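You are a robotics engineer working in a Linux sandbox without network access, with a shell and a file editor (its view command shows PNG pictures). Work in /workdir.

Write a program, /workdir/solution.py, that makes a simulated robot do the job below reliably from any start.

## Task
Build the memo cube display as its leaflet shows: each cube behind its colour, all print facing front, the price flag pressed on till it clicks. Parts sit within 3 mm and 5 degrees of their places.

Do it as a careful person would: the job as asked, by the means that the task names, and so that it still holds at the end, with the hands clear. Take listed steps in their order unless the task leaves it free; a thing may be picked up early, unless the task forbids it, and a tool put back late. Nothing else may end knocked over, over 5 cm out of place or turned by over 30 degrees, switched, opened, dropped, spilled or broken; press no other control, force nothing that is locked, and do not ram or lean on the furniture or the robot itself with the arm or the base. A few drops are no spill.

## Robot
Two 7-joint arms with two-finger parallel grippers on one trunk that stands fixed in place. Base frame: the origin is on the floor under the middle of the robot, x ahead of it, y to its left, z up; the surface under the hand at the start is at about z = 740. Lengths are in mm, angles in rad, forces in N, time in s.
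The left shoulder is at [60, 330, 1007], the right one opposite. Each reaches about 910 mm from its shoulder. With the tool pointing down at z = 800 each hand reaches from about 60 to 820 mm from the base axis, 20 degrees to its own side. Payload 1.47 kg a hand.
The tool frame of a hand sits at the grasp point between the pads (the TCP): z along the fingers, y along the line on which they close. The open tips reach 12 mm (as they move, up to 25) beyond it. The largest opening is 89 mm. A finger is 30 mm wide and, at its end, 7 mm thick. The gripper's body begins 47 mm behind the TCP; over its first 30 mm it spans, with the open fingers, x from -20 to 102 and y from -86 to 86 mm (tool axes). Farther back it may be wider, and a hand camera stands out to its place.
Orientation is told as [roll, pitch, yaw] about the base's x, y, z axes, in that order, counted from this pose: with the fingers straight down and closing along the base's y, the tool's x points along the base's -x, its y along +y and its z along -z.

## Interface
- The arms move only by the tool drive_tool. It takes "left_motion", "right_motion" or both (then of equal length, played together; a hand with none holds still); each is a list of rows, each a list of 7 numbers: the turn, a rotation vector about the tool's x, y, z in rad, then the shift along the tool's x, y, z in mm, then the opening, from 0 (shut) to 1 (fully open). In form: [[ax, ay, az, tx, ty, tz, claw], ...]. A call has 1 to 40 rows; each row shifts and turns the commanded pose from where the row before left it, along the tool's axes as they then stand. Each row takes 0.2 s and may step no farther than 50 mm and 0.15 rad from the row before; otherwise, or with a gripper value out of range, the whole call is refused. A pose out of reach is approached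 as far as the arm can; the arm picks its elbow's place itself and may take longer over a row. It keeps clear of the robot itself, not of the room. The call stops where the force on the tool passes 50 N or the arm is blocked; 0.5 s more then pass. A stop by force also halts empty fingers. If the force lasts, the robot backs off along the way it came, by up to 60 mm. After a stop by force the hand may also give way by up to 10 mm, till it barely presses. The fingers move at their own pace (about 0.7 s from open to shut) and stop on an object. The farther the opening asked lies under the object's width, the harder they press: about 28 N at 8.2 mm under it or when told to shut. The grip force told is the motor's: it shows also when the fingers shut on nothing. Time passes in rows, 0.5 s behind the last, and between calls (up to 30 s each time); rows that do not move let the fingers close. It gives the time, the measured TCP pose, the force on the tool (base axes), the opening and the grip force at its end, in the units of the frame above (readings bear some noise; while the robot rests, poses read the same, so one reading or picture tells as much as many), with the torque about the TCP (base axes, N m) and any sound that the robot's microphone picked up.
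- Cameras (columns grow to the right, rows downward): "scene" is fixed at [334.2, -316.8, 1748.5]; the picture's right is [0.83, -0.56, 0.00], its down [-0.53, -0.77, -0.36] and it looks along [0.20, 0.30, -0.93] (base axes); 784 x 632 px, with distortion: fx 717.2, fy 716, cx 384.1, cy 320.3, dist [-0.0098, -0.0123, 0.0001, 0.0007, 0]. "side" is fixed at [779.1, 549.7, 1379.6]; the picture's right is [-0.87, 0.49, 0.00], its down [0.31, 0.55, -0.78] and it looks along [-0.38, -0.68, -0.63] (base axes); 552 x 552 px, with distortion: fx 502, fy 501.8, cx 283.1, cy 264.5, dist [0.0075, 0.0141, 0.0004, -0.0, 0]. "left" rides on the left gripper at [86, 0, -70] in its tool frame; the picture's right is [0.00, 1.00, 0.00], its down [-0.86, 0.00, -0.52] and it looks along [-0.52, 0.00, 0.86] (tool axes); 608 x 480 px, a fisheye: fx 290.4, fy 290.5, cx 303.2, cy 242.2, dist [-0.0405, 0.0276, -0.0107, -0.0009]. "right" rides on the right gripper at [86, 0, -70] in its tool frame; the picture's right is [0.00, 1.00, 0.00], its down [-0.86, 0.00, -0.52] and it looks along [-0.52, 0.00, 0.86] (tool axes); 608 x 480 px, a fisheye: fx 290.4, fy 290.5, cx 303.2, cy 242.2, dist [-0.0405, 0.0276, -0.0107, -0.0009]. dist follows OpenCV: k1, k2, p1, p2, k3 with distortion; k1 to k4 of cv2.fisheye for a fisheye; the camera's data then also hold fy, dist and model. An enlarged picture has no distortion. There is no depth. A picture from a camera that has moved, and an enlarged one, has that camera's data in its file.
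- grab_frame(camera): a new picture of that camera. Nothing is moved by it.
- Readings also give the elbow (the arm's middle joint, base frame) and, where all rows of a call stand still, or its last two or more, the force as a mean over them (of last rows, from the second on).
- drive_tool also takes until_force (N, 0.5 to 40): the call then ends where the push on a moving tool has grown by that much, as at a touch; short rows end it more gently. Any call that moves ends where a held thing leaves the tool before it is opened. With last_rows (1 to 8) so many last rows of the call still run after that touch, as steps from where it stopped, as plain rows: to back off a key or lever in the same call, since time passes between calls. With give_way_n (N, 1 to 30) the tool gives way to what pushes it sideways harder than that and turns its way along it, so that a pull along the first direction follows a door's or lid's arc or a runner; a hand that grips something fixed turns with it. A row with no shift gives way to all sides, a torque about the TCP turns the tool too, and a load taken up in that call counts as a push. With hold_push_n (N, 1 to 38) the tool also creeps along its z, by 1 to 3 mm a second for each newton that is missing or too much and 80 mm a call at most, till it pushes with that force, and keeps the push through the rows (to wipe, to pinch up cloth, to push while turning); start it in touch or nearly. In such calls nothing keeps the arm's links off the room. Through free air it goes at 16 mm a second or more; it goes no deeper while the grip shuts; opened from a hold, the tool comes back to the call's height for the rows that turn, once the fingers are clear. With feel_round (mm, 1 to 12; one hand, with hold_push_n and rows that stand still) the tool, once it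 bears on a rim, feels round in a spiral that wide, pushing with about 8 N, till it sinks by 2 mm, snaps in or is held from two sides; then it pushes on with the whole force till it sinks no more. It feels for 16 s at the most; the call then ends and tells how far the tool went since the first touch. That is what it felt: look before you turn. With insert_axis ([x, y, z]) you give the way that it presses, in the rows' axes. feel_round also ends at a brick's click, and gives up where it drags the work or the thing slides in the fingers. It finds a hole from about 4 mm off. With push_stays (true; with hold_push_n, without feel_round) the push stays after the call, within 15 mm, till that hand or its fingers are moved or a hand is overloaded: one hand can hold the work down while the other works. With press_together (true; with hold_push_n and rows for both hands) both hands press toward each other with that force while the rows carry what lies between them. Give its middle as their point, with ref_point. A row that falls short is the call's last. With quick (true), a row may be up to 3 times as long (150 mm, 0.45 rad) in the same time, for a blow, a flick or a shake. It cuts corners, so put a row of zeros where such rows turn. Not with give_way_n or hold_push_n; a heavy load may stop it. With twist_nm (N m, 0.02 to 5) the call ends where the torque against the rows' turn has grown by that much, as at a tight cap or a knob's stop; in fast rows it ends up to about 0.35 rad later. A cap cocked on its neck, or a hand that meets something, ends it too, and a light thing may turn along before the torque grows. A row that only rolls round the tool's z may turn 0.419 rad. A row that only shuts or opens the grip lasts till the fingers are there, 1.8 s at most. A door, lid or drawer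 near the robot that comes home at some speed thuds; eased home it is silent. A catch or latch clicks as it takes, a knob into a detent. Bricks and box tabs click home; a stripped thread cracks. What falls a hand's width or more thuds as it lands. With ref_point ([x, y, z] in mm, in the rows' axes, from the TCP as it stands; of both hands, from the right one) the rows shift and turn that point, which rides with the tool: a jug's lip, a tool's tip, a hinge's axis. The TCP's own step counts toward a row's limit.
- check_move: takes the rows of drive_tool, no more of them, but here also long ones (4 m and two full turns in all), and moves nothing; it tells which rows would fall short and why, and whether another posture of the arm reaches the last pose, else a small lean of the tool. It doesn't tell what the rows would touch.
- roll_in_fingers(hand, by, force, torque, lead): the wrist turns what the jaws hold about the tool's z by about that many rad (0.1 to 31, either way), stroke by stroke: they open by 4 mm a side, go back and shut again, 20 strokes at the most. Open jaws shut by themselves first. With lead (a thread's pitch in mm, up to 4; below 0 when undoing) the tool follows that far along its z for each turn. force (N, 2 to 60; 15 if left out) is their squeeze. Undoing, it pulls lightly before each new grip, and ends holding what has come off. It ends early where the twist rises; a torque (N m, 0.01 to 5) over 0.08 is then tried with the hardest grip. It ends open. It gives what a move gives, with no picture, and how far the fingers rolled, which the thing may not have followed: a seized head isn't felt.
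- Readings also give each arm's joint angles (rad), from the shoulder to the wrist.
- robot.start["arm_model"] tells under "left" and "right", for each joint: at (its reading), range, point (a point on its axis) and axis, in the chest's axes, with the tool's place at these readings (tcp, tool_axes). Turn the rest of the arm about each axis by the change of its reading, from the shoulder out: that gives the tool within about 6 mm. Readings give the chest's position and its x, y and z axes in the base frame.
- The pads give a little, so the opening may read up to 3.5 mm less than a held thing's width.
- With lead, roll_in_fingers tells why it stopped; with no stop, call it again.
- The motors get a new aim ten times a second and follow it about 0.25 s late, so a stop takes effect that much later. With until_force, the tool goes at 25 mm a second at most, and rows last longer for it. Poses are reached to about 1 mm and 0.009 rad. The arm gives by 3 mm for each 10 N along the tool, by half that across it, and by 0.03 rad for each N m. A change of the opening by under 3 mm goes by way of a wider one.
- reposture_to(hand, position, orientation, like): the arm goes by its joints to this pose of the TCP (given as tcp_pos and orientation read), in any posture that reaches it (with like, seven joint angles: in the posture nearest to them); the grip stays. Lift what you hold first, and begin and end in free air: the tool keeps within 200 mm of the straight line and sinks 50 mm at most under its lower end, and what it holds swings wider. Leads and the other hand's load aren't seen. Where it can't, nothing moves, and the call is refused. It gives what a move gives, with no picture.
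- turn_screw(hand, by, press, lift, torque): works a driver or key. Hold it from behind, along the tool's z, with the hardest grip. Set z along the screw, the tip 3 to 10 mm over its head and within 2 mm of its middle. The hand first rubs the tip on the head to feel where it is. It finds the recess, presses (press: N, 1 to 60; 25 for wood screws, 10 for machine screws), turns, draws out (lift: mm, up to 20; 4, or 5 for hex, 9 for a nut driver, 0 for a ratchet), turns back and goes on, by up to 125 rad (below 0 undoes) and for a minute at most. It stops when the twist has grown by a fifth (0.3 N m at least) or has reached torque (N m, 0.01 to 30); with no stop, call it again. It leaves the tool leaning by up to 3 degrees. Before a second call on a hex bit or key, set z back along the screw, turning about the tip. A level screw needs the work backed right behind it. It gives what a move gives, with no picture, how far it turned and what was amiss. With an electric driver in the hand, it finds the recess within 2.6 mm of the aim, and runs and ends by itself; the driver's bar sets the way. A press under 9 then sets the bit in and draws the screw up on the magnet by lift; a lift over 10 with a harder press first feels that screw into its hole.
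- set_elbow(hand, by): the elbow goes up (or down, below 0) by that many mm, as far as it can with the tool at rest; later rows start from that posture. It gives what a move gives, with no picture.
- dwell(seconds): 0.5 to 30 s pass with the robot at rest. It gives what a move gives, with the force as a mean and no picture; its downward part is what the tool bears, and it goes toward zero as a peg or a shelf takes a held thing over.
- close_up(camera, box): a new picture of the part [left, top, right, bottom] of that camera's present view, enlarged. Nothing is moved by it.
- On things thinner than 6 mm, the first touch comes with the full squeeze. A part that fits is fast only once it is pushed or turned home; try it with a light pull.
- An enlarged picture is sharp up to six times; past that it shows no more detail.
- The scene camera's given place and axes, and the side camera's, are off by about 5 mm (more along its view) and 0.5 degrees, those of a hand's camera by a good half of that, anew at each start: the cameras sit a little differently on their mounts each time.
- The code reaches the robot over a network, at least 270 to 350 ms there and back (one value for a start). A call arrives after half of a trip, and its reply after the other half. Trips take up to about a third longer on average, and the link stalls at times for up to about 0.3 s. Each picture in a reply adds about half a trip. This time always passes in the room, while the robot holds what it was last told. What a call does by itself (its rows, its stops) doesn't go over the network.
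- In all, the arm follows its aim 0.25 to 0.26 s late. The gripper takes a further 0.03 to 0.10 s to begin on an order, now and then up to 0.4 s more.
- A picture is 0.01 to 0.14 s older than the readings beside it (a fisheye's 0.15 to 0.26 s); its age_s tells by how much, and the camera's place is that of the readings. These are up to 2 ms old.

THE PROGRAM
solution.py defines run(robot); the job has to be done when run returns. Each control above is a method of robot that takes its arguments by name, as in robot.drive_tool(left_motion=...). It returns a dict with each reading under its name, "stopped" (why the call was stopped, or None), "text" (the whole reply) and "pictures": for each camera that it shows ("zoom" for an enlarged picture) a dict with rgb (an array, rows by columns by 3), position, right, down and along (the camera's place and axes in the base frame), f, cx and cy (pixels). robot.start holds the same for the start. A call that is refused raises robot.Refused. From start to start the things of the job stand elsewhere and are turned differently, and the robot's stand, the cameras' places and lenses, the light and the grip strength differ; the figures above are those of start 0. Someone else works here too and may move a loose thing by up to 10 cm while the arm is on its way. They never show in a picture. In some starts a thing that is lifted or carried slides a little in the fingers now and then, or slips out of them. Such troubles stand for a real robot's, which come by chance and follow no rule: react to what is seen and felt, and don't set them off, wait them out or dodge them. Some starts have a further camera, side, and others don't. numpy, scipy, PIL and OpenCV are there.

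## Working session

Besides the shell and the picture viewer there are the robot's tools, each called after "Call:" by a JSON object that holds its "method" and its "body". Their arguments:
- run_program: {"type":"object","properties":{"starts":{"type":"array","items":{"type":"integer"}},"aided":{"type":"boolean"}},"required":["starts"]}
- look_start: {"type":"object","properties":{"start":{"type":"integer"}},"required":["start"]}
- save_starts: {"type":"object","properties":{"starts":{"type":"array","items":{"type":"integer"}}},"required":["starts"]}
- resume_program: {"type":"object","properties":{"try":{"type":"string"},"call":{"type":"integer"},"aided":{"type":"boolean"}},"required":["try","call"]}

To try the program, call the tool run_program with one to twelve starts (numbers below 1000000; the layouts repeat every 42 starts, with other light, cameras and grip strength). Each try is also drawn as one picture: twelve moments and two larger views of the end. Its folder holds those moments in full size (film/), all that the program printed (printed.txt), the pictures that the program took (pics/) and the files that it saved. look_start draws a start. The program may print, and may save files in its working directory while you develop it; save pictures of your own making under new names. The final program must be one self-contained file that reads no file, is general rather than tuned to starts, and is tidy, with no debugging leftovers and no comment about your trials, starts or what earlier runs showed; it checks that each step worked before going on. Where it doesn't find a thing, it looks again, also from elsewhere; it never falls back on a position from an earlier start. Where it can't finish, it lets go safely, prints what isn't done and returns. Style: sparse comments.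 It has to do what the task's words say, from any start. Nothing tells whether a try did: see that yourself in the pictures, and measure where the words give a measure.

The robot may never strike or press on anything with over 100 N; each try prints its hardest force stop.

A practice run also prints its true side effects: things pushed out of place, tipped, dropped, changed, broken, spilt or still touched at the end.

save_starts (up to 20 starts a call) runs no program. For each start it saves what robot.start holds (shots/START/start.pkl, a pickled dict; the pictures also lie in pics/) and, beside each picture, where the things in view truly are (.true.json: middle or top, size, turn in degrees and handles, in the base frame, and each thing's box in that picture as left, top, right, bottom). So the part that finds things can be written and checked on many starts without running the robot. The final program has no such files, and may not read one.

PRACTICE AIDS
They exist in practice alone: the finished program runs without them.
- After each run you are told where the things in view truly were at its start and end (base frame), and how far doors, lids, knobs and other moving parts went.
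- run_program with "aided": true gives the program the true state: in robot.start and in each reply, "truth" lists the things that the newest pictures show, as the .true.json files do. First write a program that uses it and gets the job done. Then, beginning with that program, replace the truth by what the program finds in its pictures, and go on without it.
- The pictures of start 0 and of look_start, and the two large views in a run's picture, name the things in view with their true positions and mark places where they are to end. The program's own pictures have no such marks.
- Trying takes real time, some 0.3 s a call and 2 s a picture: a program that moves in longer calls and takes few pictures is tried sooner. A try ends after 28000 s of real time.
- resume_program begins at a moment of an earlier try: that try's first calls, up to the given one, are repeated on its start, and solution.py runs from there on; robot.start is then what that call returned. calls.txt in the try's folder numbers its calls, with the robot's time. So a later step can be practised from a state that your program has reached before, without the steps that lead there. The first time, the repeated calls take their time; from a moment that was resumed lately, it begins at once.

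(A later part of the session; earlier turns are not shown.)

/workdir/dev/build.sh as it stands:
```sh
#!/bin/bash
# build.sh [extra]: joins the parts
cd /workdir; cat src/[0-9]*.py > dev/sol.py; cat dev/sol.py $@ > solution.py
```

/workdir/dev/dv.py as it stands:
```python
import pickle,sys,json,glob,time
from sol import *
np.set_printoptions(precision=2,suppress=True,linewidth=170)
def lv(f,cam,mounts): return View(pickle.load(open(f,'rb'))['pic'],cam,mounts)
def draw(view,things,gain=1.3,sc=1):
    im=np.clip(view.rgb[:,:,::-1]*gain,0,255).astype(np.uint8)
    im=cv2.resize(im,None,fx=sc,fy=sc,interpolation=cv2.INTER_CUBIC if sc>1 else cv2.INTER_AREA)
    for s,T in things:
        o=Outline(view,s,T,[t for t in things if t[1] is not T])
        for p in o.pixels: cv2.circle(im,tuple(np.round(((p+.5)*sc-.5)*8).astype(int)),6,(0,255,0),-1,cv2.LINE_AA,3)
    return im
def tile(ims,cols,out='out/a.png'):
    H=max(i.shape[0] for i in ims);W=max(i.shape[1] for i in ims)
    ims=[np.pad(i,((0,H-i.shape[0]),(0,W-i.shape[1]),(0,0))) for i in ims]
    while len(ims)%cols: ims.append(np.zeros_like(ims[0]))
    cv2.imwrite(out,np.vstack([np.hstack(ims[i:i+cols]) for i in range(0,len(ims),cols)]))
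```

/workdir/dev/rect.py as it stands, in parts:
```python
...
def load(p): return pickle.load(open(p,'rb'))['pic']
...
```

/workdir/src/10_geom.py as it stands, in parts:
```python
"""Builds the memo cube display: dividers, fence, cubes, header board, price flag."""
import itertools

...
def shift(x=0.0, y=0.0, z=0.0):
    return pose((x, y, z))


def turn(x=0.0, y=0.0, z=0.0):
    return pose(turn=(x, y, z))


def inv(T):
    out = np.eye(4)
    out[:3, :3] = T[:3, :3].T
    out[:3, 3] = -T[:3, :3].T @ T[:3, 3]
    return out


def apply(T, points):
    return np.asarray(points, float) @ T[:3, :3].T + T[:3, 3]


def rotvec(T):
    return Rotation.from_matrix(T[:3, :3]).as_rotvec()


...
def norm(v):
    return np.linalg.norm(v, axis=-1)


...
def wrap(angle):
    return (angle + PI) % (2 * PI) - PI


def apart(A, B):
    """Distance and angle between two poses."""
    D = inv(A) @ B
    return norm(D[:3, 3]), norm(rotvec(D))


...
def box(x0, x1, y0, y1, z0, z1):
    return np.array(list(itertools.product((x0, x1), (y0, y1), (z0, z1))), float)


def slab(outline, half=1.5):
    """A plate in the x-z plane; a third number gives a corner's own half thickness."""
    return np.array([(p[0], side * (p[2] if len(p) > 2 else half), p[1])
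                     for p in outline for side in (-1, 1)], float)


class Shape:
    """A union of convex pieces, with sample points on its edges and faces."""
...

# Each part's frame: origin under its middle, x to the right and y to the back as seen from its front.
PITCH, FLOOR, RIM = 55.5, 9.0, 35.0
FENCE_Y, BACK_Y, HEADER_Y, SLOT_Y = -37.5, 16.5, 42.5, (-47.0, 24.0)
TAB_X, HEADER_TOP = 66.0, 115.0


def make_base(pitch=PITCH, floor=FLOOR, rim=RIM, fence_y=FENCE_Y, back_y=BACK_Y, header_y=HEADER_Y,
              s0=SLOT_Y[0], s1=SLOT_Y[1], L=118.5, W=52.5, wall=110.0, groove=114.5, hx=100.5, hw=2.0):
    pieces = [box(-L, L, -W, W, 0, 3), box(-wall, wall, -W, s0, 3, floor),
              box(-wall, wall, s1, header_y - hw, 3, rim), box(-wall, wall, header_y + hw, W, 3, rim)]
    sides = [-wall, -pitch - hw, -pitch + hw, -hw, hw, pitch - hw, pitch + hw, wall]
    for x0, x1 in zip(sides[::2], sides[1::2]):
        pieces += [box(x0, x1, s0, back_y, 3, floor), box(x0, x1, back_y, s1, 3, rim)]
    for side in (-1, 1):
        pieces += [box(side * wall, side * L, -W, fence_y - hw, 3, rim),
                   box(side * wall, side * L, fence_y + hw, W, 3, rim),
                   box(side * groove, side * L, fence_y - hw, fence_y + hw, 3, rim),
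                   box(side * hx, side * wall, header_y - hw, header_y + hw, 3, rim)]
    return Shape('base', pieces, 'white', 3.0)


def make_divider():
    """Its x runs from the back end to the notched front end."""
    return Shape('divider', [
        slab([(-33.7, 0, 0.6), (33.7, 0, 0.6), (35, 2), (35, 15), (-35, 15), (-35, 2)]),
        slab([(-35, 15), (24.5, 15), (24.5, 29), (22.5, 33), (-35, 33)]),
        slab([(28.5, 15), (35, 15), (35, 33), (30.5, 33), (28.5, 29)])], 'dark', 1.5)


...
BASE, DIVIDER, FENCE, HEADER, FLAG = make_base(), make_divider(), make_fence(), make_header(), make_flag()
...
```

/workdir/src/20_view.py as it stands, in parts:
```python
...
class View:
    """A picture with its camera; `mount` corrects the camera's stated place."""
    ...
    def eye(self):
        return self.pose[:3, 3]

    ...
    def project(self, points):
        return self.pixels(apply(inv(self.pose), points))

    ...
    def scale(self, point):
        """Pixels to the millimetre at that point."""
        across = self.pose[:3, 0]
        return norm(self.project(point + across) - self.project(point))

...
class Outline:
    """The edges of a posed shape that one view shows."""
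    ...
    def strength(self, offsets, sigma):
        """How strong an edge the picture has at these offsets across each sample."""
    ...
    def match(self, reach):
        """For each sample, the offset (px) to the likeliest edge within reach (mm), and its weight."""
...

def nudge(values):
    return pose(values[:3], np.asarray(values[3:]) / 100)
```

```bash
cd /workdir; python3 - <<'E'
s=open('src/10_geom.py').read()
a=s.index("# Each part's frame"); b=s.index("def make_divider")
s=s[:a]+'''# Each part's frame: origin under its middle, x to the right and y to the back as seen from its front.
PITCH, FLOOR, RIM, SLOT_FLOOR = 55.55, 11.0, 35.0, 5.0
FENCE_Y, BACK_Y, HEADER_Y, SLOT_Y = -37.5, 16.6, 42.45, (-46.8, 24.0)
TAB_X, HEADER_TOP = 66.0, 115.0


def make_base():
    end, wall, front, back, foot = 118.5, 109.85, -52.0, 52.5, 3.0
    pieces = [box(-end, end, front, back, foot, SLOT_FLOOR), box(-wall, wall, front, SLOT_Y[0], SLOT_FLOOR, FLOOR),
              box(-wall, wall, SLOT_Y[1], HEADER_Y - 2, SLOT_FLOOR, RIM),
              box(-wall, wall, HEADER_Y + 2, back, SLOT_FLOOR, RIM)]
    sides = [-wall, -PITCH - 2, -PITCH + 2, -2, 2, PITCH - 2, PITCH + 2, wall]
    for x0, x1 in zip(sides[::2], sides[1::2]):
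        pieces += [box(x0, x1, SLOT_Y[0], BACK_Y, SLOT_FLOOR, FLOOR), box(x0, x1, BACK_Y, SLOT_Y[1], SLOT_FLOOR, RIM)]
    for side in (-1, 1):
        pieces += [box(side * wall, side * end, front, FENCE_Y - 2, SLOT_FLOOR, RIM),
                   box(side * wall, side * end, FENCE_Y + 2, back, SLOT_FLOOR, RIM),
                   box(side * 114.2, side * end, FENCE_Y - 2, FENCE_Y + 2, SLOT_FLOOR, RIM),
                   box(side * 100.5, side * wall, HEADER_Y - 2, HEADER_Y + 2, SLOT_FLOOR, RIM)]
    return Shape('base', pieces, 'white', 3.0)


'''+s[b:]
s=s.replace("def slab(outline","def slab(outline")
s+='''

def fingertip(width):
    """How far the tips reach beyond the TCP at this opening."""
    return np.sqrt(55.0 ** 2 - (width / 2 - 8.5) ** 2) - 29.6


@functools.lru_cache(None)
def hand_shape(width):
    """The gripper in its tool frame; the pads come first, the hand camera last."""
    tip, gap = fingertip(width), width / 2
    swing = gap * 0.8
    pads, links = [], []
    for side in (-1, 1):
        pads.append(box(-16, 16, side * gap, side * (gap + 6), tip - 42, tip))
        links += [box(-8.5, 8.5, side * (gap + 6), side * (gap + 13), tip - 44, tip - 8),
                  np.array([(x, side * y, z) for x in (-12, 12) for y, z in
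                            [(gap + 1, tip - 42), (gap + 14, tip - 36), (gap + 23, tip - 51), (53 + swing, tip - 57 - swing / 3),
                             (53 + swing, tip - 66 - swing / 3), (45, -85), (8, -60)]])]
    body = [np.vstack([box(-20, 22, -53, 53, -47, -47), box(-22, 37, -53, 53, -125, -125)]),
            box(-46, -20, -20, 20, -118, -78), box(-45, 45, -45, 45, -290, -125),
            np.vstack([box(72, 102, -15, 15, -90, -58), box(25, 35, -6, 6, -118, -106)])]
    return Shape('hand', pads + links + body, step=2.5)


@functools.lru_cache(None)
def fingers_shape(width):
    """The gripper as its own camera sees it."""
    return Shape('fingers', hand_shape(width).pieces[:7], step=20.0)
'''
s=s.replace("import itertools","import functools\nimport itertools")
open('src/10_geom.py','w').write(s)

s=open('src/20_view.py').read()
s=s[:s.index("def nudge")]+'''def nudge(values):
    """A small motion: three shifts in mm, three turns in hundredths of a radian."""
    return pose(values[:3], np.asarray(values[3:]) / 100)


def slopes(outline, place, count):
    """How the samples move across their edges (px) with each number that `place` takes."""
    at = [outline.view.pixels(apply(place(step), outline.points)) for step in np.eye(count + 1, count) * 0.01]
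    return np.array([((p - at[-1]) * outline.across).sum(1) / 0.01 for p in at[:-1]]).T


def search(shape, T, views, span, others=(), frame=None):
    """The pose within +-span (a nudge in `frame`, at most three of it free) that best meets the pictures' edges."""
    frame = T if frame is None else frame
    held = inv(frame) @ T
    outlines = [o for o in (Outline(v, shape, T, others) for v in views) if o.count > 10]
    if not outlines:
        return T
    lever = norm(apply(held, shape.corners)).max() / 100
    fine = max(0.7, 1 / max(o.scale for o in outlines), max(span[:3]) / 14)
    steps = [np.linspace(-s, s, 2 * min(14, int(np.ceil(s * (lever if i > 2 else 1) / fine))) + 1)
             for i, s in enumerate(span)]
    grid = np.array(list(itertools.product(*steps)), np.float32)
    score = np.zeros(len(grid))
    for o in outlines:
        some = slice(None, None, 1 + o.count // 350)
        J = slopes(o, lambda x: inv(o.view.pose) @ frame @ nudge(x) @ held, 6)[some].astype(np.float32)
        moves = np.rint(J @ grid.T).astype(int)
        most = min(np.abs(moves).max(), 300)
        g = o.strength(np.arange(-most, most + 1.0), float(np.clip(0.45 * fine * o.scale, 1, 3)))[some]
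        g = g / (g + 0.2)
        score += np.take_along_axis(g, np.clip(moves + most, 0, 2 * most), 1).sum(0) * some.step
    score *= 1 - 0.03 * ((grid / np.maximum(span, 1e-6)) ** 2).sum(1)
    return frame @ nudge(grid[score.argmax()]) @ held


def fit(shape, T, views, slack, others=(), frame=None, reach=2.0, cameras=()):
    """Fits the shape's edges; slack is the spread allowed to each number of a nudge in `frame`.

    The mounts of the named cameras are fitted along. Returns the pose and the share of its edges that were found.
    """
    frame = T if frame is None else frame
    held = inv(frame) @ T
    mounts = views[0].mounts
    before = [mounts.get(c, np.eye(4)) for c in cameras]
    stiffness = np.diag(1 / np.maximum([*slack, *[4, 4, 4, 0.8, 0.8, 0.8] * len(cameras)], 1e-3) ** 2)
    x, support = np.zeros(len(stiffness)), 0.0

    def mount(camera, x):
        if camera not in cameras:
            return mounts.get(camera, np.eye(4))
        i = cameras.index(camera)
        return before[i] @ nudge(x[6 + 6 * i:12 + 6 * i])

    for now in np.geomspace(reach, 0.7, 5 if reach <= 2 else 9):
        rows = []
        for view in views:
            o = Outline(view, shape, T, others)
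            if o.count > 5:
                J = slopes(o, lambda d: inv(view.stated @ mount(view.camera, x + d)) @ frame @ nudge((x + d)[:6]) @ held,
                           len(x))
                rows.append(np.column_stack([J, *o.match(now), np.full(o.count, o.scale)]))
        if not rows:
            return T, 0.0
        rows = np.vstack(rows)
        J, (offset, weight, scale) = rows[:, :-3], rows[:, -3:].T
        step = np.zeros(len(x))
        for _ in range(5):
            w = weight / (1 + ((offset - J @ step) / np.maximum(0.45 * now * scale, 0.8)) ** 2) ** 2
            step = np.linalg.solve((J.T * w) @ J + stiffness, (J.T * w) @ offset - stiffness @ x)
        x += step
        T = frame @ nudge(x[:6]) @ held
        mounts.update({c: mount(c, x) for c in cameras})
        support = np.mean((weight > 0.3) & (np.abs(offset - J @ step) < np.maximum(0.4 * scale, 0.8)))
    return T, support
'''
open('src/20_view.py','w').write(s)
E
cat > src/40_rig.py <<'E'


# ---------------------------------------------------------------- the robot

DOWN = np.diag([-1.0, 1.0, -1.0, 1.0])
OPEN = 89.0


class Trouble(Exception):
    """A step did not work."""


def tool_at(at, yaw=0.0, lean=0.0):
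    """The tool pointing down, its camera looking toward `yaw` and raised by `lean`."""
    return shift(*at) @ turn(z=yaw) @ turn(y=-lean) @ DOWN


def heading(tool):
    return np.arctan2(-tool[0, 1], tool[1, 1])


class Rig:
    """The robot's readings, cameras and arms."""

    def __init__(self, robot):
        self.robot, self.readings, self.mounts = robot, dict(robot.start), {}
        self.lenses = robot.start['pictures']
        self.arms = {side: Arm(self, side) for side in ('left', 'right')}
        self.left, self.right = self.arms['left'], self.arms['right']

    def call(self, name, **arguments):
        try:
            reply = getattr(self.robot, name)(**arguments)
        except self.robot.Refused as refusal:
            raise Trouble(f'{name} was refused: {refusal}')
        self.readings.update(reply)
        return reply

    def view(self, picture, camera):
        view = View(picture, camera, self.mounts)
        for arm in self.arms.values():
            own = arm.side == camera
            shape = (fingers_shape if own else hand_shape)(round(arm.width))
            view.blockers.append((shape, arm.pose, 0.7 if own else 1.5))
        return view

    def blank(self, camera):
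        """The camera as it stands now, without a new picture."""
        view = self.view(self.lenses[camera], camera)
        if camera in self.arms:
            view.stated = self.arms[camera].pose @ self.arms[camera].camera
        return view

    def look(self, camera):
        return self.view(self.call('grab_frame', camera=camera)['pictures'][camera], camera)

    def zoom(self, camera, points, margin=10.0):
        """An enlarged picture that holds these points, as far as the camera shows them."""
        blank = self.blank(camera)
        pixels = blank.project(points)
        size = np.array([blank.width, blank.height])
        reach = min(size[1] * 0.46, 0.8 * blank.focal[0]) if camera in self.arms else np.inf
        pixels = np.clip(np.clip(pixels, size / 2 - reach, size / 2 + reach), 0, size)
        half = np.ptp(pixels, axis=0) / 2 + margin * blank.scale(np.mean(points, axis=0))
        half = np.minimum(np.maximum(half, max(half.max() * 0.6, size[0] / 12)), size / 2)
        middle = np.clip((pixels.min(0) + pixels.max(0)) / 2, half, size - half)
        part = [int(v) for v in (*(middle - half), *(middle + half))]
        return self.view(self.call('close_up', camera=camera, box=part)['pictures']['zoom'], camera)


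class Arm:
    def __init__(self, rig, side):
        self.rig, self.side = rig, side
        self.sign = 1 if side == 'left' else -1
        self.shoulder = np.array(rig.readings['chest position']) + rig.readings['arm_model'][side]['point'][0]
        self.camera = inv(self.pose) @ View(rig.lenses[side], side, {}).stated
        self.aim, self.opening = self.pose, OPEN

    def reading(self, name):
        return np.array(self.rig.readings[f'{self.side}_{name}'], float)

    @property
    def pose(self):
        T = shift(*self.reading('tcp_pos'))
        T[:3, :3] = Rotation.from_euler('xyz', self.reading('orientation')).as_matrix()
        return T @ DOWN

    @property
    def width(self):
        return float(np.clip(self.reading('width'), 0, OPEN))

    def wrist(self, tool):
        return apply(tool, (0, 0, -247)) - self.shoulder

    def spare_reach(self, tool):
        wrist = self.wrist(tool)
        if tool[2, 2] > -0.5:
            return 640 - norm(wrist)
        return 645 - np.hypot(norm(wrist[:2]) - 76 * -tool[2, 2], wrist[2])

    def last_joint(self, tool):
        """Where the last joint would stand with the tool there, and the tool's turn on the way."""
        now = self.reading('joint angles')[6]
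        bearing = [np.arctan2(*self.wrist(T)[1::-1]) for T in (self.aim, tool)]
        swing = wrap(bearing[1] - bearing[0])
        joint = wrap(now + self.sign * (heading(tool) - heading(self.aim) - swing) + 0.1) - 0.1
        return joint, self.sign * (joint - now) + swing

    def drive(self, poses, **options):
        """One call through these poses, a row each."""
        rows, last = [], self.aim
        for T in poses:
            step, last = inv(last) @ T, T
            rows.append([float(v) for v in (*rotvec(step), *step[:3, 3], np.clip(self.opening / OPEN, 0, 1))])
        reply = self.rig.call('drive_tool', **{f'{self.side}_motion': rows}, **options)
        distance, angle = apart(last, self.pose)
        self.aim = self.pose if reply['stopped'] or distance > 8 or angle > 0.05 else last
        return reply

    def path(self, start, goal, step, spin=None):
        """Even steps from start to goal; spin is the turn about the vertical on the way."""
        if spin is None:
            spin = wrap(heading(goal) - heading(start))
        rest = rotvec(inv(turn(z=spin) @ start) @ goal)
        way = goal[:3, 3] - start[:3, 3]
        count = max(1, int(np.ceil(max(norm(way) / step, (abs(spin) + norm(rest)) / 0.14))))
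        poses = [turn(z=spin * t) @ start @ turn(*(rest * t)) for t in np.arange(1, count + 1) / count]
        for i, T in enumerate(poses):
            T[:3, 3] = start[:3, 3] + way * (i + 1) / count
        return poses

    def follow(self, poses, **options):
        """Drives through the poses; tells whether the tool got to the last."""
        for i in range(0, len(poses), 40):
            if self.drive(poses[i:i + 40], **options)['stopped']:
                return False
        distance, angle = apart(poses[-1], self.pose)
        return distance < 8 and angle < 0.05

    def line(self, goal, step=30.0, **options):
        return self.follow(self.path(self.aim, goal, step), **options)

    def travel(self, goal, height):
        """Goes up to that height, over to the goal and down; wide turns are made away from the table's back."""
        if self.reading('elbow')[2] < self.shoulder[2] + 110:
            self.raise_elbow()
        spin = self.last_joint(goal)[1]
        stops = [self.aim.copy(), self.aim.copy(), goal.copy(), goal.copy()]
        for T in stops:
            T[2, 3] = max(T[2, 3], height)
        if abs(spin) > 0.6:
            for T in stops[1:3]:
                T[0, 3] = min(T[0, 3], 560)
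        poses, last = [], self.aim
        for i, T in enumerate(stops + [goal]):
            if max(apart(last, T)) > 0.01 or i == 2:
                poses += self.path(last, T, 45.0, spin if i == 2 else None)
                last = T
        if not self.follow(poses + [goal]):
            raise Trouble(f'the {self.side} hand did not get to {goal[:3, 3].round()}')

    def raise_elbow(self):
        try:
            self.rig.call('set_elbow', hand=self.side, by=float(self.shoulder[2] + 230 - self.reading('elbow')[2]))
        except Trouble:
            return
        self.aim = self.pose

    def grip(self, opening):
        self.opening = opening
        self.drive([self.aim])

    def watching(self, point, yaw, slope, distance):
        """The tool pose whose camera looks at the point, toward `yaw` and down by `slope`."""
        tool = tool_at((0, 0, 0), yaw, np.arctan2(self.camera[2, 2], -self.camera[0, 2]) - slope)
        tool[:3, 3] = point - apply(tool @ self.camera, (0, 0, distance))
        return tool
E
cat > dev/dbg.py <<'E'


# ---- development only
import pickle, time
_view = Rig.view
_n = [0]
def dump(view, name):
    pickle.dump({'rgb': view.rgb, 'camera': view.camera, 'stated': view.stated, 'focal': view.focal, 'centre': view.centre, 'model': view.model,
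                 'dist': view.dist, 'mounts': dict(view.mounts), 'blockers': [(s.name, round(2 * abs(s.pieces[0][:, 1]).min()), T, g) for s, T, g in view.blockers]}, open(name + '.pkl', 'wb'))
def true_things(rig, name):
    out = []
    for t in rig.readings['truth']:
        if t['name'] == name:
            out.append(pose((*t['centre'][:2], t['foot_top_z'][0]), (0, 0, np.radians(t['yaw']))))
    return out
E
cat >> dev/dv.py <<'E'
def ld(f,mounts=None):
    d=pickle.load(open(f,'rb')); v=View.__new__(View)
    v.__dict__.update({k:d[k] for k in('rgb','camera','stated','focal','centre','model','dist')})
    v.height,v.width=v.rgb.shape[:2]; v.mounts=d['mounts'] if mounts is None else mounts; v._smooth={}
    v.blockers=[((fingers_shape if n=='fingers' else hand_shape)(w),T,g) for n,w,T,g in d['blockers']]
    return v
E
cat > dev/e2.py <<'E'
def run(robot):
    rig = Rig(robot); L, R = rig.left, rig.right
    for a in (L, R):
        a.travel(tool_at((300, a.sign*520, 1080), a.sign*1.2), 1000)
        print(a.side, a.reading('joint angles'), a.reading('elbow'))
    dump(rig.look('scene'), 'scene')
    B = true_things(rig, 'display base')[0]
    for i, (x, y) in enumerate([(450,-330),(450,-30),(450,250),(700,-330),(700,-30),(700,250)]):
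        dump(rig.zoom('scene', box(x-130,x+130,y-150,y+150,740,790), 0), f'tile{i}')
    c = apply(B, (0,0,20))
    for a in (R, L):
        a.opening = OPEN
        for i,(yaw,slope,dist) in enumerate([(0.9,1.0,330),(1.9,1.5,290),(3.0,0.85,300),(4.2,1.1,280)]):
            az = np.arctan2(*(c-a.shoulder)[1::-1])
            T = a.watching(c, az+a.sign*yaw, slope, dist)
            print(a.side, i, 'spare', a.spare_reach(T), a.last_joint(T))
            try: a.travel(T, 930)
            except Trouble as e: print(e, rig.readings['text'][-400:])
            print(a.reading('joint angles'), a.reading('elbow'))
            dump(rig.zoom(a.side, apply(B, BASE.corners)), f'cal_{a.side}{i}')
            dump(rig.look(a.side), f'wide_{a.side}{i}')
        a.travel(tool_at((300, a.sign*520, 1080), a.sign*1.2), 1000)
E
dev/build.sh dev/dbg.py dev/e2.py
```

```text
(no output)
```

Call:
{"method": "run_program", "body": {"starts": [0,7,13,19,29,38], "aided": true}}

```text
start 0: the program ran to its end; ended at 58 s after 36 calls; force stops 0; side effects: none; picture: runs/009_start0/film.png
truly, at the start (base frame, mm): display base middle [488.0, -96.0, 757.0], turned 104.0 degrees; divider middle [621.0, -138.0, 762.0], turned -77.0 degrees; divider middle [630.0, -177.0, 762.0], turned -77.0 degrees; divider middle [639.0, -216.0, 762.0], turned -77.0 degrees; front fence middle [581.0, -393.0, 758.0], turned 159.0 degrees; header board middle [565.0, -435.0, 808.0], turned 159.0 degrees; memo cube middle [710.0, 145.0, 765.0], turned 85.0 degrees; memo cube middle [606.0, 95.0, 765.0], turned -124.0 degrees; memo cube middle [510.0, 209.0, 765.0], turned 12.0 degrees; memo cube middle [474.0, 107.0, 765.0], turned -90.0 degrees; price flag middle [637.0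, -303.0, 772.0], turned -69.0 degrees; marker cap middle [505.0, 270.0, 756.0], turned -90.0 degrees; board holder middle [572.0, -415.0, 749.0], turned 159.0 degrees; nib holder middle [575.0, 270.0, 766.0], turned -90.0 degrees; divider holder middle [630.0, -177.0, 748.0], turned -77.0 degrees; marker cap middle [505.0, 330.0, 756.0], turned -90.0 degrees
truly, at the end (base frame, mm): display base middle [488.0, -96.0, 757.0], turned 104.0 degrees; divider middle [621.0, -138.0, 762.0], turned -77.0 degrees; divider middle [630.0, -177.0, 762.0], turned -77.0 degrees; divider middle [639.0, -216.0, 762.0], turned -77.0 degrees; front fence middle [581.0, -393.0, 758.0], turned 159.0 degrees; header board middle [565.0, -435.0, 808.0], turned 159.0 degrees; memo cube middle [710.0, 145.0, 765.0], turned 85.0 degrees; memo cube middle [606.0, 95.0, 765.0], turned -124.0 degrees; memo cube middle [510.0, 209.0, 765.0], turned 12.0 degrees; memo cube middle [474.0, 107.0, 765.0], turned -90.0 degrees; price flag middle [637.0, -303.0, 772.0], turned -69.0 degrees; marker block middle [540.0, 550.0, 757.0], turned -90.0 degrees; marker cap middle [505.0, 390.0, 756.0], turned -90.0 degrees; marker cap middle [505.0, 330.0, 756.0], turned -90.0 degrees; nib holder middle [575.0, 390.0, 766.0], turned -90.0 degrees; board holder middle [572.0, -415.0, 749.0], turned 159.0 degrees
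left [ 0.127 -0.724 -0.529  2.232 -0.34   1.566 -2.222] [ -95.7  378.9 1256.6]
right [ 0.634 -1.009 -0.733  2.194 -0.62   1.768 -1.901] [-101.6 -491.8 1195.4]
right 0 spare 228.02994629020014 (np.float64(-1.3578840305041908), np.float64(0.800311593494266))
[ 1.342 -0.145 -0.642  2.155 -0.12   1.098 -1.981] [  89.7 -337.8 1304.4]
right 1 spare 218.04879849806474 (np.float64(-1.441930286479833), np.float64(-1.0000000000000002))
[ 1.086  0.052 -0.838  2.115  0.597  1.038 -1.815] [ 116.7 -302.  1295.5]
right 2 spare 64.9554285450663 (np.float64(-0.39809031846360854), np.float64(-1.0999999999999996))
[ 1.052  0.73  -0.81   1.288  0.454  1.499 -0.38 ] [ 204.1 -155.3 1199.6]
right 3 spare 186.3860639065777 (np.float64(0.742125662443646), np.float64(-1.2))
[ 1.646  0.49  -1.361  1.962  0.487  1.072  0.642] [ 101.2 -177.6 1261.1]
left 0 spare 127.47539218190877 (np.float64(-1.7120537938906715), np.float64(-1.0827052768028949))
[ 0.75   0.265  0.194  1.693 -0.077  1.175 -2.059] [ 146.2  237.2 1273.9]
left 1 spare 113.40501617218831 (np.float64(-1.4252723564661665), np.float64(1.0))
[ 0.494  0.389  0.113  1.658  0.485  1.072 -1.656] [ 199.1  251.1 1257.4]
left 2 spare -48.03341135437438 (np.float64(-0.3005754058274065), np.float64(1.1))
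the left hand did not get to [ 549. -177.  932.] 0, 0.0, -1.201]
right_ft_force: [0.3, -0.4, -0.2]
right_ft_torque: [-0.02, 0.01, -0.01]
right_width: 88.9
right_grasp_force: 0.0
right_joint angles: [2.136, 0.604, -2.902, 2.241, 0.136, 1.492, -2.759]
right_elbow: [4.8, -217.1, 1275.4]
left joints allow a turn about the tool's z of: [2.793, -3.491]
chest position: [-0.2, -0.1, 1007.0]
chest axes: [[1.0, 0.0, 0.0], [0.0, 1.0, 0.0], [0.0, 0.0, 1.0]]
[ 0.829  1.105 -0.108  0.422  0.072  1.677 -0.326] [ 256.   125.  1093.6]
left 3 spare 75.38670868357201 (np.float64(0.9977793121797168), np.float64(1.3845585329757117))
[ 0.981  0.562 -0.333  1.407  0.133  1.157  0.922] [ 183.5  175.2 1226.9]

start 7: the program ran to its end; ended at 56 s after 35 calls; force stops 0; side effects: none; picture: runs/009_start7/film.png
truly, at the start (base frame, mm): display base middle [460.0, 19.0, 757.0], turned -169.0 degrees; divider middle [636.0, 104.0, 762.0], turned -84.0 degrees; divider middle [640.0, 64.0, 762.0], turned -84.0 degrees; divider middle [645.0, 24.0, 762.0], turned -84.0 degrees; front fence middle [532.0, -214.0, 758.0], turned 150.0 degrees; header board middle [509.0, -253.0, 808.0], turned 150.0 degrees; memo cube middle [612.0, 309.0, 765.0], turned -102.0 degrees; memo cube middle [619.0, 204.0, 765.0], turned -98.0 degrees; memo cube middle [538.0, 311.0, 765.0], turned -83.0 degrees; memo cube middle [446.0, 144.0, 765.0], turned -88.0 degrees; price flag middle [651.0, -101.0, 772.0], turned 144.0 degrees; board holder middle [520.0, -234.0, 749.0], turned 150.0 degrees; marker cap middle [505.0, 370.0, 756.0], turned -90.0 degrees; nib holder middle [575.0, 370.0, 766.0], turned -90.0 degrees; marker cap middle [505.0, 430.0, 756.0], turned -90.0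 degrees; ink cartridge middle [665.0, 385.0, 803.0], turned -90.0 degrees
truly, at the end (base frame, mm): display base middle [460.0, 19.0, 757.0], turned -169.0 degrees; divider middle [636.0, 104.0, 762.0], turned -84.0 degrees; divider middle [640.0, 64.0, 762.0], turned -84.0 degrees; divider middle [645.0, 24.0, 762.0], turned -84.0 degrees; front fence middle [532.0, -214.0, 758.0], turned 150.0 degrees; header board middle [509.0, -253.0, 808.0], turned 150.0 degrees; memo cube middle [612.0, 309.0, 765.0], turned -102.0 degrees; memo cube middle [619.0, 204.0, 765.0], turned -98.0 degrees; memo cube middle [538.0, 311.0, 765.0], turned -83.0 degrees; memo cube middle [446.0, 144.0, 765.0], turned -88.0 degrees; price flag middle [651.0, -101.0, 772.0], turned 144.0 degrees; marker cap middle [505.0, 490.0, 756.0], turned -90.0 degrees; marker cap middle [505.0, 430.0, 756.0], turned -90.0 degrees; marker cap middle [505.0, 370.0, 756.0], turned -90.0 degrees; nib holder middle [575.0, 490.0, 766.0], turned -90.0 degrees; marker block middle [540.0, 650.0, 757.0], turned -90.0 degrees
left [ 0.499 -0.908 -0.698  2.199 -0.538  1.695 -1.995] [-103.4  460.1 1219.7]
right [ 0.607 -0.963 -0.737  2.189 -0.592  1.738 -1.923] [ -96.1 -485.2 1206.2]
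right 0 spare 192.76473553087226 (np.float64(-1.397137210639249), np.float64(1.0175542415030394))
[ 1.295  0.017 -0.424  2.018 -0.017  1.098 -2.079] [  94.8 -285.7 1298.2]
right 1 spare 181.60336634332361 (np.float64(-1.497745516378653), np.float64(-0.9999999999999998))
[ 1.077  0.194 -0.621  1.955  0.667  1.093 -1.824] [ 130.5 -257.2 1285.1]
right 2 spare 23.917282909676487 (np.float64(-0.4302236718137634), np.float64(-1.1))
[ 1.073  0.885 -0.665  0.937  0.447  1.62  -0.312] [ 207.9 -124.7 1160.1]
right 3 spare 144.608837647364 (np.float64(0.8144810656700004), np.float64(-1.1999999999999982))
[ 1.6    0.522 -1.114  1.782  0.461  1.105  0.691] [ 103.6 -164.9 1249.5]
left 0 spare 213.28108183559573 (np.float64(-1.4591578814570172), np.float64(-0.9607142385784577))
[ 1.14  -0.035 -0.302  2.072 -0.035  1.093 -2.049] [  89.7  302.7 1302.9]
left 1 spare 202.26493882765334 (np.float64(-1.4910872368673613), np.float64(0.9999999999999998))
[ 0.878  0.098 -0.464  2.047  0.606  1.051 -1.805] [ 127.6  286.3 1294.7]
left 2 spare 45.994436553003425 (np.float64(-0.399411178056681), np.float64(1.1))
[ 1.021  0.738 -0.548  1.148  0.319  1.517 -0.286] [ 203.8  145.9 1195.7]
left 3 spare 167.30213218609282 (np.float64(0.8360642019511163), np.float64(1.1999999999999993))
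[ 1.459  0.33  -0.942  1.887  0.241  1.025  0.826] [ 116.5  211.5 1272.7]

start 13: the program ran to its end; ended at 56 s after 36 calls; force stops 0; side effects: none; picture: runs/009_start13/film.png
truly, at the start (base frame, mm): display base middle [445.0, -91.0, 757.0], turned 19.0 degrees; divider middle [666.0, -79.0, 762.0], turned -88.0 degrees; divider middle [667.0, -119.0, 762.0], turned -88.0 degrees; divider middle [669.0, -159.0, 762.0], turned -88.0 degrees; front fence middle [739.0, -314.0, 758.0], turned 178.0 degrees; header board middle [737.0, -359.0, 808.0], turned 178.0 degrees; memo cube middle [754.0, 162.0, 765.0], turned -112.0 degrees; memo cube middle [660.0, 113.0, 765.0], turned 61.0 degrees; memo cube middle [482.0, 184.0, 765.0], turned -75.0 degrees; memo cube middle [552.0, 101.0, 765.0], turned -66.0 degrees; price flag middle [546.0, -241.0, 772.0], turned 23.0 degrees; marker cap middle [555.0, 320.0, 756.0], turned -90.0 degrees; nib holder middle [625.0, 320.0, 766.0], turned -90.0 degrees; marker cap middle [555.0, 380.0, 756.0], turned -90.0 degrees; nib holder middle [625.0, 380.0, 766.0], turned -90.0 degrees; ink cartridge middle [715.0, 335.0, 803.0], turned -90.0 degrees
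truly, at the end (base frame, mm): display base middle [445.0, -91.0, 757.0], turned 19.0 degrees; divider middle [666.0, -79.0, 762.0], turned -88.0 degrees; divider middle [667.0, -119.0, 762.0], turned -88.0 degrees; divider middle [669.0, -159.0, 762.0], turned -88.0 degrees; front fence middle [739.0, -314.0, 758.0], turned 178.0 degrees; header board middle [737.0, -359.0, 808.0], turned 178.0 degrees; memo cube middle [754.0, 162.0, 765.0], turned -112.0 degrees; memo cube middle [660.0, 113.0, 765.0], turned 61.0 degrees; memo cube middle [482.0, 184.0, 765.0], turned -75.0 degrees; memo cube middle [552.0, 101.0, 765.0], turned -66.0 degrees; price flag middle [546.0, -241.0, 772.0], turned 23.0 degrees; marker cap middle [555.0, 440.0, 756.0], turned -90.0 degrees; marker cap middle [555.0, 380.0, 756.0], turned -90.0 degrees; marker block middle [590.0, 600.0, 757.0], turned -90.0 degrees
left [-0.086 -0.663 -0.403  2.251 -0.243  1.511 -2.339] [ -85.3  336.8 1268.7]
right [ 0.634 -1.002 -0.74   2.189 -0.618  1.766 -1.901] [-101.4 -493.2 1197.3]
right 0 spare 259.29776298223686 (np.float64(-1.3405510398253215), np.float64(0.85567479979367))
[ 1.325 -0.267 -0.543  2.272 -0.188  1.094 -1.915] [  78.8 -369.  1300.7]
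right 1 spare 250.35687956123382 (np.float64(-1.412002641924509), np.float64(-0.9999999999999998))
[ 1.133 -0.12  -0.812  2.248  0.466  0.983 -1.74 ] [  93.1 -346.3 1302.3]
right 2 spare 96.9933274003265 (np.float64(-0.29814757518122537), np.float64(-1.1))
[ 1.115  0.55  -0.693  1.499  0.304  1.395 -0.314] [ 172.8 -176.9 1234.7]
right 3 spare 216.07487467426893 (np.float64(0.7986251552790758), np.float64(-1.1999999999999997))
[ 1.522  0.063 -1.038  2.11  -0.01   0.958  0.991] [ 109.4 -285.  1298.6]
left 0 spare 157.94018192860176 (np.float64(-1.8219640232837433), np.float64(-1.1301628779104904))
[ 0.541  0.168  0.471  1.854 -0.113  1.127 -2.019] [ 129.7  263.2 1287.3]
left 1 spare 144.77468705731468 (np.float64(-1.4079081459036331), np.float64(1.0))
[ 0.311  0.291  0.353  1.815  0.431  1.023 -1.649] [ 180.5  272.3 1270.9]
left 2 spare -15.94049972450648 (np.float64(-0.2776141368169184), np.float64(1.0999999999999996))
the left hand did not get to [ 501. -175.  933.] 0, 0.002, -1.202]
right_ft_force: [0.5, -0.6, 0.0]
right_ft_torque: [0.03, 0.01, 0.0]
right_width: 89.0
right_grasp_force: 0.1
right_joint angles: [1.253, -1.489, -0.656, 2.103, -0.911, 2.264, -1.438]
right_elbow: [-0.1, -614.7, 1068.8]
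left joints allow a turn about the tool's z of: [2.967, -3.316]
chest position: [0.1, -0.0, 1006.9]
chest axes: [[1.0, 0.0, 0.0], [0.0, 1.0, 0.0], [0.0, 0.0, 1.0]]
[ 0.848  1.114  0.056  0.396 -0.073  1.775 -0.166] [ 247.2  111.  1089.3]
left 3 spare 106.58335691397656 (np.float64(1.0233607497585777), np.float64(1.2598371220895084))
[ 0.901  0.424 -0.143  1.587 -0.002  1.098  1.005] [ 168.3  202.5 1254.5]

start 19: the program ran to its end; ended at 63 s after 36 calls; force stops 0; side effects: none; picture: runs/009_start19/film.png
truly, at the start (base frame, mm): display base middle [473.0, -96.0, 757.0], turned -115.0 degrees; divider middle [651.0, -112.0, 762.0], turned -73.0 degrees; divider middle [663.0, -150.0, 762.0], turned -73.0 degrees; divider middle [675.0, -189.0, 762.0], turned -73.0 degrees; front fence middle [560.0, -373.0, 758.0], turned 147.0 degrees; header board middle [535.0, -411.0, 808.0], turned 147.0 degrees; memo cube middle [692.0, 215.0, 765.0], turned -96.0 degrees; memo cube middle [630.0, 65.0, 765.0], turned -126.0 degrees; memo cube middle [458.0, 201.0, 765.0], turned 115.0 degrees; memo cube middle [444.0, 87.0, 765.0], turned 88.0 degrees; price flag middle [423.0, -268.0, 772.0], turned -103.0 degrees; board holder middle [547.0, -393.0, 749.0], turned 147.0 degrees; marker cap middle [505.0, 270.0, 756.0], turned -90.0 degrees; nib holder middle [575.0, 270.0, 766.0], turned -90.0 degrees; ink cartridge middle [665.0, 285.0, 803.0], turned -90.0 degrees; marker cap middle [505.0, 330.0, 756.0], turned -90.0 degrees
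truly, at the end (base frame, mm): display base middle [473.0, -96.0, 757.0], turned -115.0 degrees; divider middle [651.0, -112.0, 762.0], turned -73.0 degrees; divider middle [663.0, -150.0, 762.0], turned -73.0 degrees; divider middle [675.0, -189.0, 762.0], turned -73.0 degrees; front fence middle [560.0, -373.0, 758.0], turned 147.0 degrees; header board middle [535.0, -411.0, 808.0], turned 147.0 degrees; memo cube middle [692.0, 215.0, 765.0], turned -96.0 degrees; memo cube middle [630.0, 65.0, 765.0], turned -126.0 degrees; memo cube middle [458.0, 201.0, 765.0], turned 115.0 degrees; memo cube middle [444.0, 87.0, 765.0], turned 88.0 degrees; price flag middle [423.0, -268.0, 772.0], turned -103.0 degrees; marker cap middle [505.0, 390.0, 756.0], turned -90.0 degrees; marker block middle [540.0, 550.0, 757.0], turned -90.0 degrees; marker cap middle [505.0, 330.0, 756.0], turned -90.0 degrees; board holder middle [547.0, -393.0, 749.0], turned 147.0 degrees; nib holder middle [575.0, 390.0, 766.0], turned -90.0 degrees
left [-0.047 -0.667 -0.422  2.232 -0.255  1.536 -2.32 ] [ -84.   345.2 1267.1]
right [-0.119 -0.648 -0.384  2.244 -0.229  1.506 -2.353] [ -77.8 -330.7 1271. ]
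right 0 spare 240.1419956956227 (np.float64(-1.8069279125814057), np.float64(0.8156711844072462))
[ 0.407 -0.157  0.272  2.208  0.023  1.068 -2.091] [  56.1 -311.9 1304. ]
right 1 spare 231.44934780229676 (np.float64(-1.5639976078409754), np.float64(-1.0))
[ 0.206 -0.016  0.058  2.18   0.564  1.016 -1.808] [ 106.8 -315.8 1301.1]
right 2 spare 78.11102148963641 (np.float64(-0.3783041851415073), np.float64(-1.1))
[ 0.48   0.532  0.094  1.395 -0.065  1.396 -0.077] [ 232.9 -237.1 1232.5]
right 3 spare 197.49412518807435 (np.float64(1.043324410769951), np.float64(-1.1999999999999993))
[ 0.517  0.101 -0.054  2.032 -0.07   0.972  1.042] [ 130.5 -292.1 1292.6]
left 0 spare 137.26912894989863 (np.float64(-1.806882323666327), np.float64(-1.1007742312995585))
[ 0.592  0.241  0.386  1.758 -0.122  1.15  -2.025] [ 147.5  247.8 1281.8]
left 1 spare 123.50921983570277 (np.float64(-1.3983013068919414), np.float64(0.9999999999999998))
[ 0.354  0.367  0.29   1.705  0.419  1.049 -1.625] [ 194.1  262.6 1262.7]
left 2 spare -37.99415224951042 (np.float64(-0.2644988942867189), np.float64(1.1))
the left hand did not get to [ 532. -178.  933.] 3, 0.0, -1.201]
right_ft_force: [0.2, 0.3, 0.4]
right_ft_torque: [-0.02, 0.03, 0.01]
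right_width: 88.5
right_grasp_force: 0.2
right_joint angles: [0.553, -0.944, -0.717, 2.208, -0.569, 1.71, -1.951]
right_elbow: [-108.3, -470.0, 1212.5]
left joints allow a turn about the tool's z of: [2.793, -3.316]
chest position: [0.0, -0.1, 1007.0]
chest axes: [[1.0, 0.0, 0.0], [0.0, 1.0, 0.0], [0.0, 0.0, 1.0]]
[ 0.822  1.087  0.003  0.447 -0.028  1.691 -0.269] [ 253.9  122.6 1097.2]
left 3 spare 85.13756651465644 (np.float64(1.0162656054210202), np.float64(1.3473995495124544))
[ 0.937  0.503 -0.232  1.477  0.059  1.133  0.969] [ 182.1  186.  1235.8]

start 29: the program ran to its end; ended at 66 s after 37 calls; force stops 0; side effects: none; picture: runs/009_start29/film.png
truly, at the start (base frame, mm): display base middle [608.0, 5.0, 757.0], turned -89.0 degrees; divider middle [746.0, -39.0, 762.0], turned -103.0 degrees; divider middle [737.0, -78.0, 762.0], turned -103.0 degrees; divider middle [728.0, -117.0, 762.0], turned -103.0 degrees; front fence middle [616.0, -285.0, 758.0], turned -168.0 degrees; header board middle [626.0, -330.0, 808.0], turned -168.0 degrees; memo cube middle [734.0, 231.0, 765.0], turned -99.0 degrees; memo cube middle [720.0, 151.0, 765.0], turned -100.0 degrees; memo cube middle [630.0, 295.0, 765.0], turned -16.0 degrees; memo cube middle [478.0, 131.0, 765.0], turned -68.0 degrees; price flag middle [497.0, -144.0, 772.0], turned -69.0 degrees; board holder middle [621.0, -309.0, 749.0], turned -168.0 degrees; marker cap middle [555.0, 370.0, 756.0], turned -90.0 degrees; nib holder middle [625.0, 370.0, 766.0], turned -90.0 degrees; marker cap middle [555.0, 430.0, 756.0], turned -90.0 degrees; nib holder middle [625.0, 430.0, 766.0], turned -90.0 degrees
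truly, at the end (base frame, mm): display base middle [608.0, 5.0, 757.0], turned -89.0 degrees; divider middle [746.0, -39.0, 762.0], turned -103.0 degrees; divider middle [737.0, -78.0, 762.0], turned -103.0 degrees; divider middle [728.0, -117.0, 762.0], turned -103.0 degrees; front fence middle [616.0, -285.0, 758.0], turned -168.0 degrees; header board middle [626.0, -330.0, 808.0], turned -168.0 degrees; memo cube middle [734.0, 231.0, 765.0], turned -99.0 degrees; memo cube middle [720.0, 151.0, 765.0], turned -100.0 degrees; memo cube middle [630.0, 295.0, 765.0], turned -16.0 degrees; memo cube middle [478.0, 131.0, 765.0], turned -68.0 degrees; price flag middle [497.0, -144.0, 772.0], turned -69.0 degrees; marker cap middle [555.0, 490.0, 756.0], turned -90.0 degrees; marker cap middle [555.0, 430.0, 756.0], turned -90.0 degrees; marker cap middle [555.0, 370.0, 756.0], turned -90.0 degrees
left [ 0.113 -0.719 -0.527  2.234 -0.339  1.553 -2.232] [ -94.6  373.8 1260. ]
right [ 0.606 -0.977 -0.731  2.189 -0.599  1.751 -1.922] [-104.  -485.  1206.6]
right 0 spare 93.90977281209723 (np.float64(-1.4249221973544168), np.float64(0.8487486365036332))
[ 1.189  0.461 -0.66   1.522  0.272  1.241 -2.293] [ 151.  -186.1 1252. ]
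right 1 spare 79.25669400090487 (np.float64(-1.6339102015373492), np.float64(-1.0))
[ 0.819  0.602 -0.644  1.438  0.864  1.302 -1.806] [ 221.3 -204.  1224.9]
right 2 spare -85.11125810021326 (np.float64(-0.4645795739354831), np.float64(-1.1))
the right hand did not get to [685.  71. 932.] oint angles: [0.775, 1.164, -0.675, 0.361, 0.59, 1.864, -0.143]
right_elbow: [287.4, -155.9, 1084.1]
right hand out of reach, approached as far as the arm can: row 16 (row 16: the arm is stretched; short by 24.0 mm and 0.0 rad)
right joints allow a turn about the tool's z of: [3.142, -2.967]
chest position: [-0.0, -0.1, 1007.0]
chest axes: [[1.0, -0.0001, 0.0], [0.0001, 1.0, 0.0], [0.0, 0.0, 1.0]]
[ 0.775  1.164 -0.675  0.361  0.59   1.864 -0.143] [ 287.4 -155.9 1084.1]
right 3 spare 37.34612246883603 (np.float64(0.9072460539207073), np.float64(-1.1976054870123145))
[ 1.028  0.927 -0.974  1.101  0.682  1.386  0.707] [ 228.1 -139.3 1159.6]
left 0 spare 97.03677649139547 (np.float64(-1.7325189800523), np.float64(-0.8350900933631147))
[ 0.649  0.387  0.016  1.522 -0.03   1.218 -2.103] [ 187.4  234.5 1257.5]
left 1 spare 82.72063615885509 (np.float64(-1.4490598061465454), np.float64(0.9999999999999998))
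[ 0.374  0.499 -0.035  1.487  0.538  1.148 -1.66 ] [ 231.5  262.9 1238.2]
left 2 spare -79.99457497621574 (np.float64(-0.31713155668302295), np.float64(1.1))
the left hand did not get to [686. -58. 933.] 004, -1.199]
right_ft_force: [1.1, -1.0, 0.1]
right_ft_torque: [0.0, -0.03, 0.01]
right_width: 88.5
right_grasp_force: 0.1
right_joint angles: [2.128, 0.606, -2.896, 2.244, 0.14, 1.491, -2.763]
right_elbow: [2.8, -215.9, 1277.2]
left joints allow a turn about the tool's z of: [2.967, -3.142]
chest position: [-0.1, -0.0, 1007.0]
chest axes: [[1.0, 0.0, 0.0], [0.0, 1.0, -0.0001], [0.0, 0.0001, 1.0]]
[ 0.693  1.066 -0.227  0.485  0.183  1.772 -0.093] [ 284.7  161.9 1104.1]
left 3 spare 43.70356509870123 (np.float64(0.9730639064852934), np.float64(1.201737768243594))
[ 0.747  0.717 -0.4    1.18   0.211  1.251  0.909] [ 240.7  186.9 1195.7]

start 38: the program crashed; ended at 56 s after 37 calls; force stops 0; side effects: none; picture: runs/009_start38/film.png
truly, at the start (base frame, mm): display base middle [552.0, -165.0, 757.0], turned 86.0 degrees; divider middle [669.0, -157.0, 762.0], turned -84.0 degrees; divider middle [673.0, -197.0, 762.0], turned -84.0 degrees; divider middle [678.0, -237.0, 762.0], turned -84.0 degrees; front fence middle [549.0, -422.0, 758.0], turned -151.0 degrees; header board middle [571.0, -461.0, 808.0], turned -151.0 degrees; memo cube middle [784.0, 74.0, 765.0], turned -116.0 degrees; memo cube middle [666.0, -1.0, 765.0], turned -61.0 degrees; memo cube middle [462.0, 52.0, 765.0], turned -148.0 degrees; memo cube middle [540.0, 28.0, 765.0], turned -91.0 degrees; price flag middle [436.0, -226.0, 772.0], turned 136.0 degrees; marker cap middle [555.0, 220.0, 756.0], turned -90.0 degrees; nib holder middle [625.0, 220.0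, 766.0], turned -90.0 degrees; marker cap middle [555.0, 280.0, 756.0], turned -90.0 degrees; nib holder middle [625.0, 280.0, 766.0], turned -90.0 degrees; ink cartridge middle [715.0, 235.0, 803.0], turned -90.0 degrees
truly, at the end (base frame, mm): display base middle [552.0, -165.0, 757.0], turned 86.0 degrees; divider middle [669.0, -157.0, 762.0], turned -84.0 degrees; divider middle [673.0, -197.0, 762.0], turned -84.0 degrees; divider middle [678.0, -237.0, 762.0], turned -84.0 degrees; front fence middle [549.0, -422.0, 758.0], turned -151.0 degrees; header board middle [571.0, -461.0, 808.0], turned -151.0 degrees; memo cube middle [784.0, 74.0, 765.0], turned -116.0 degrees; memo cube middle [666.0, -1.0, 765.0], turned -61.0 degrees; memo cube middle [462.0, 52.0, 765.0], turned -148.0 degrees; memo cube middle [540.0, 28.0, 765.0], turned -91.0 degrees; price flag middle [436.0, -226.0, 772.0], turned 136.0 degrees; divider holder middle [673.0, -197.0, 748.0], turned -84.0 degrees; board holder middle [560.0, -443.0, 749.0], turned -151.0 degrees; display leaflet middle [926.0, -258.0, 873.0], turned -86.0 degrees; nib holder middle [625.0, 220.0, 766.0], turned -90.0 degrees; marker cap middle [555.0, 220.0, 756.0], turned -90.0 degrees
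465 (np.float64(-0.439410416167611), np.float64(-1.1))
[ 0.695  0.848 -0.665  1.007  0.433  1.593 -0.323] [ 270.9 -194.2 1168.9]
right 3 spare 155.67037887520013 (np.float64(0.7980034973982925), np.float64(-1.199999999999999))
[ 1.197  0.447 -1.073  1.831  0.379  1.068  0.726] [ 157.2 -209.3 1258.2]
left 0 spare 40.7862605974849 (np.float64(-1.8352315566302706), np.float64(-1.0885399388106594))
[ 0.696  0.667  0.354  1.127 -0.246  1.374 -2.005] [ 219.1  176.3 1208.5]
left 1 spare 24.607074279434414 (np.float64(-1.3202213721168647), np.float64(0.9999999999999998))
[ 0.403  0.784  0.358  1.091  0.229  1.211 -1.454] [ 275.7  218.8 1176.7]
left 2 spare -139.75695199917925 (np.float64(-0.13464215416599493), np.float64(1.0999999999999999))
the left hand did not get to [ 613. -246.  932.] .0, -1.2]
right_ft_force: [-0.3, 0.3, -0.2]
right_ft_torque: [0.0, -0.03, 0.0]
right_width: 88.8
right_grasp_force: 0.1
right_joint angles: [1.152, -1.415, -0.693, 2.122, -0.873, 2.171, -1.51]
right_elbow: [-24.8, -600.1, 1093.0]
left joints allow a turn about the tool's z of: [2.443, -3.665]
chest position: [0.2, -0.1, 1007.0]
chest axes: [[1.0, -0.0001, 0.0], [0.0001, 1.0, 0.0], [0.0, 0.0, 1.0]]
[ 0.77   1.127  0.091  0.401 -0.009  1.513 -0.635] [ 265.8  127.9 1084.2]
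left 3 spare -14.017004852738523 (np.float64(1.0393986237328394), np.float64(1.70946006118934))
the left hand did not get to [ 597. -152.  934.] .002, 0.0, -1.2]
right_ft_force: [-0.7, 0.1, -0.6]
right_ft_torque: [0.02, 0.01, 0.0]
right_width: 88.8
right_grasp_force: 0.0
right_joint angles: [1.152, -1.415, -0.693, 2.122, -0.873, 2.171, -1.51]
right_elbow: [-24.8, -600.1, 1093.0]
left joints allow a turn about the tool's z of: [4.189, -2.094]
chest position: [0.1, -0.1, 1007.0]
chest axes: [[1.0, 0.0, 0.0], [0.0, 1.0, 0.0], [0.0, 0.0, 1.0]]
[ 0.803  1.145 -0.211  0.37   0.133  1.588  0.993] [ 268.6  131.1 1080.7]
Traceback (most recent call last):
  File "solution.py", line 645, in run
    a.travel(tool_at((300, a.sign*520, 1080), a.sign*1.2), 1000)
    ~~~~~~~~^^^^^^^^^^^^^^^^^^^^^^^^^^^^^^^^^^^^^^^^^^^^^^^^^^^^
  File "solution.py", line 591, in travel
    raise Trouble(f'the {self.side} hand did not get to {goal[:3, 3].round()}')
<run_path>.Trouble: the left hand did not get to [ 300.  520. 1080.]
```

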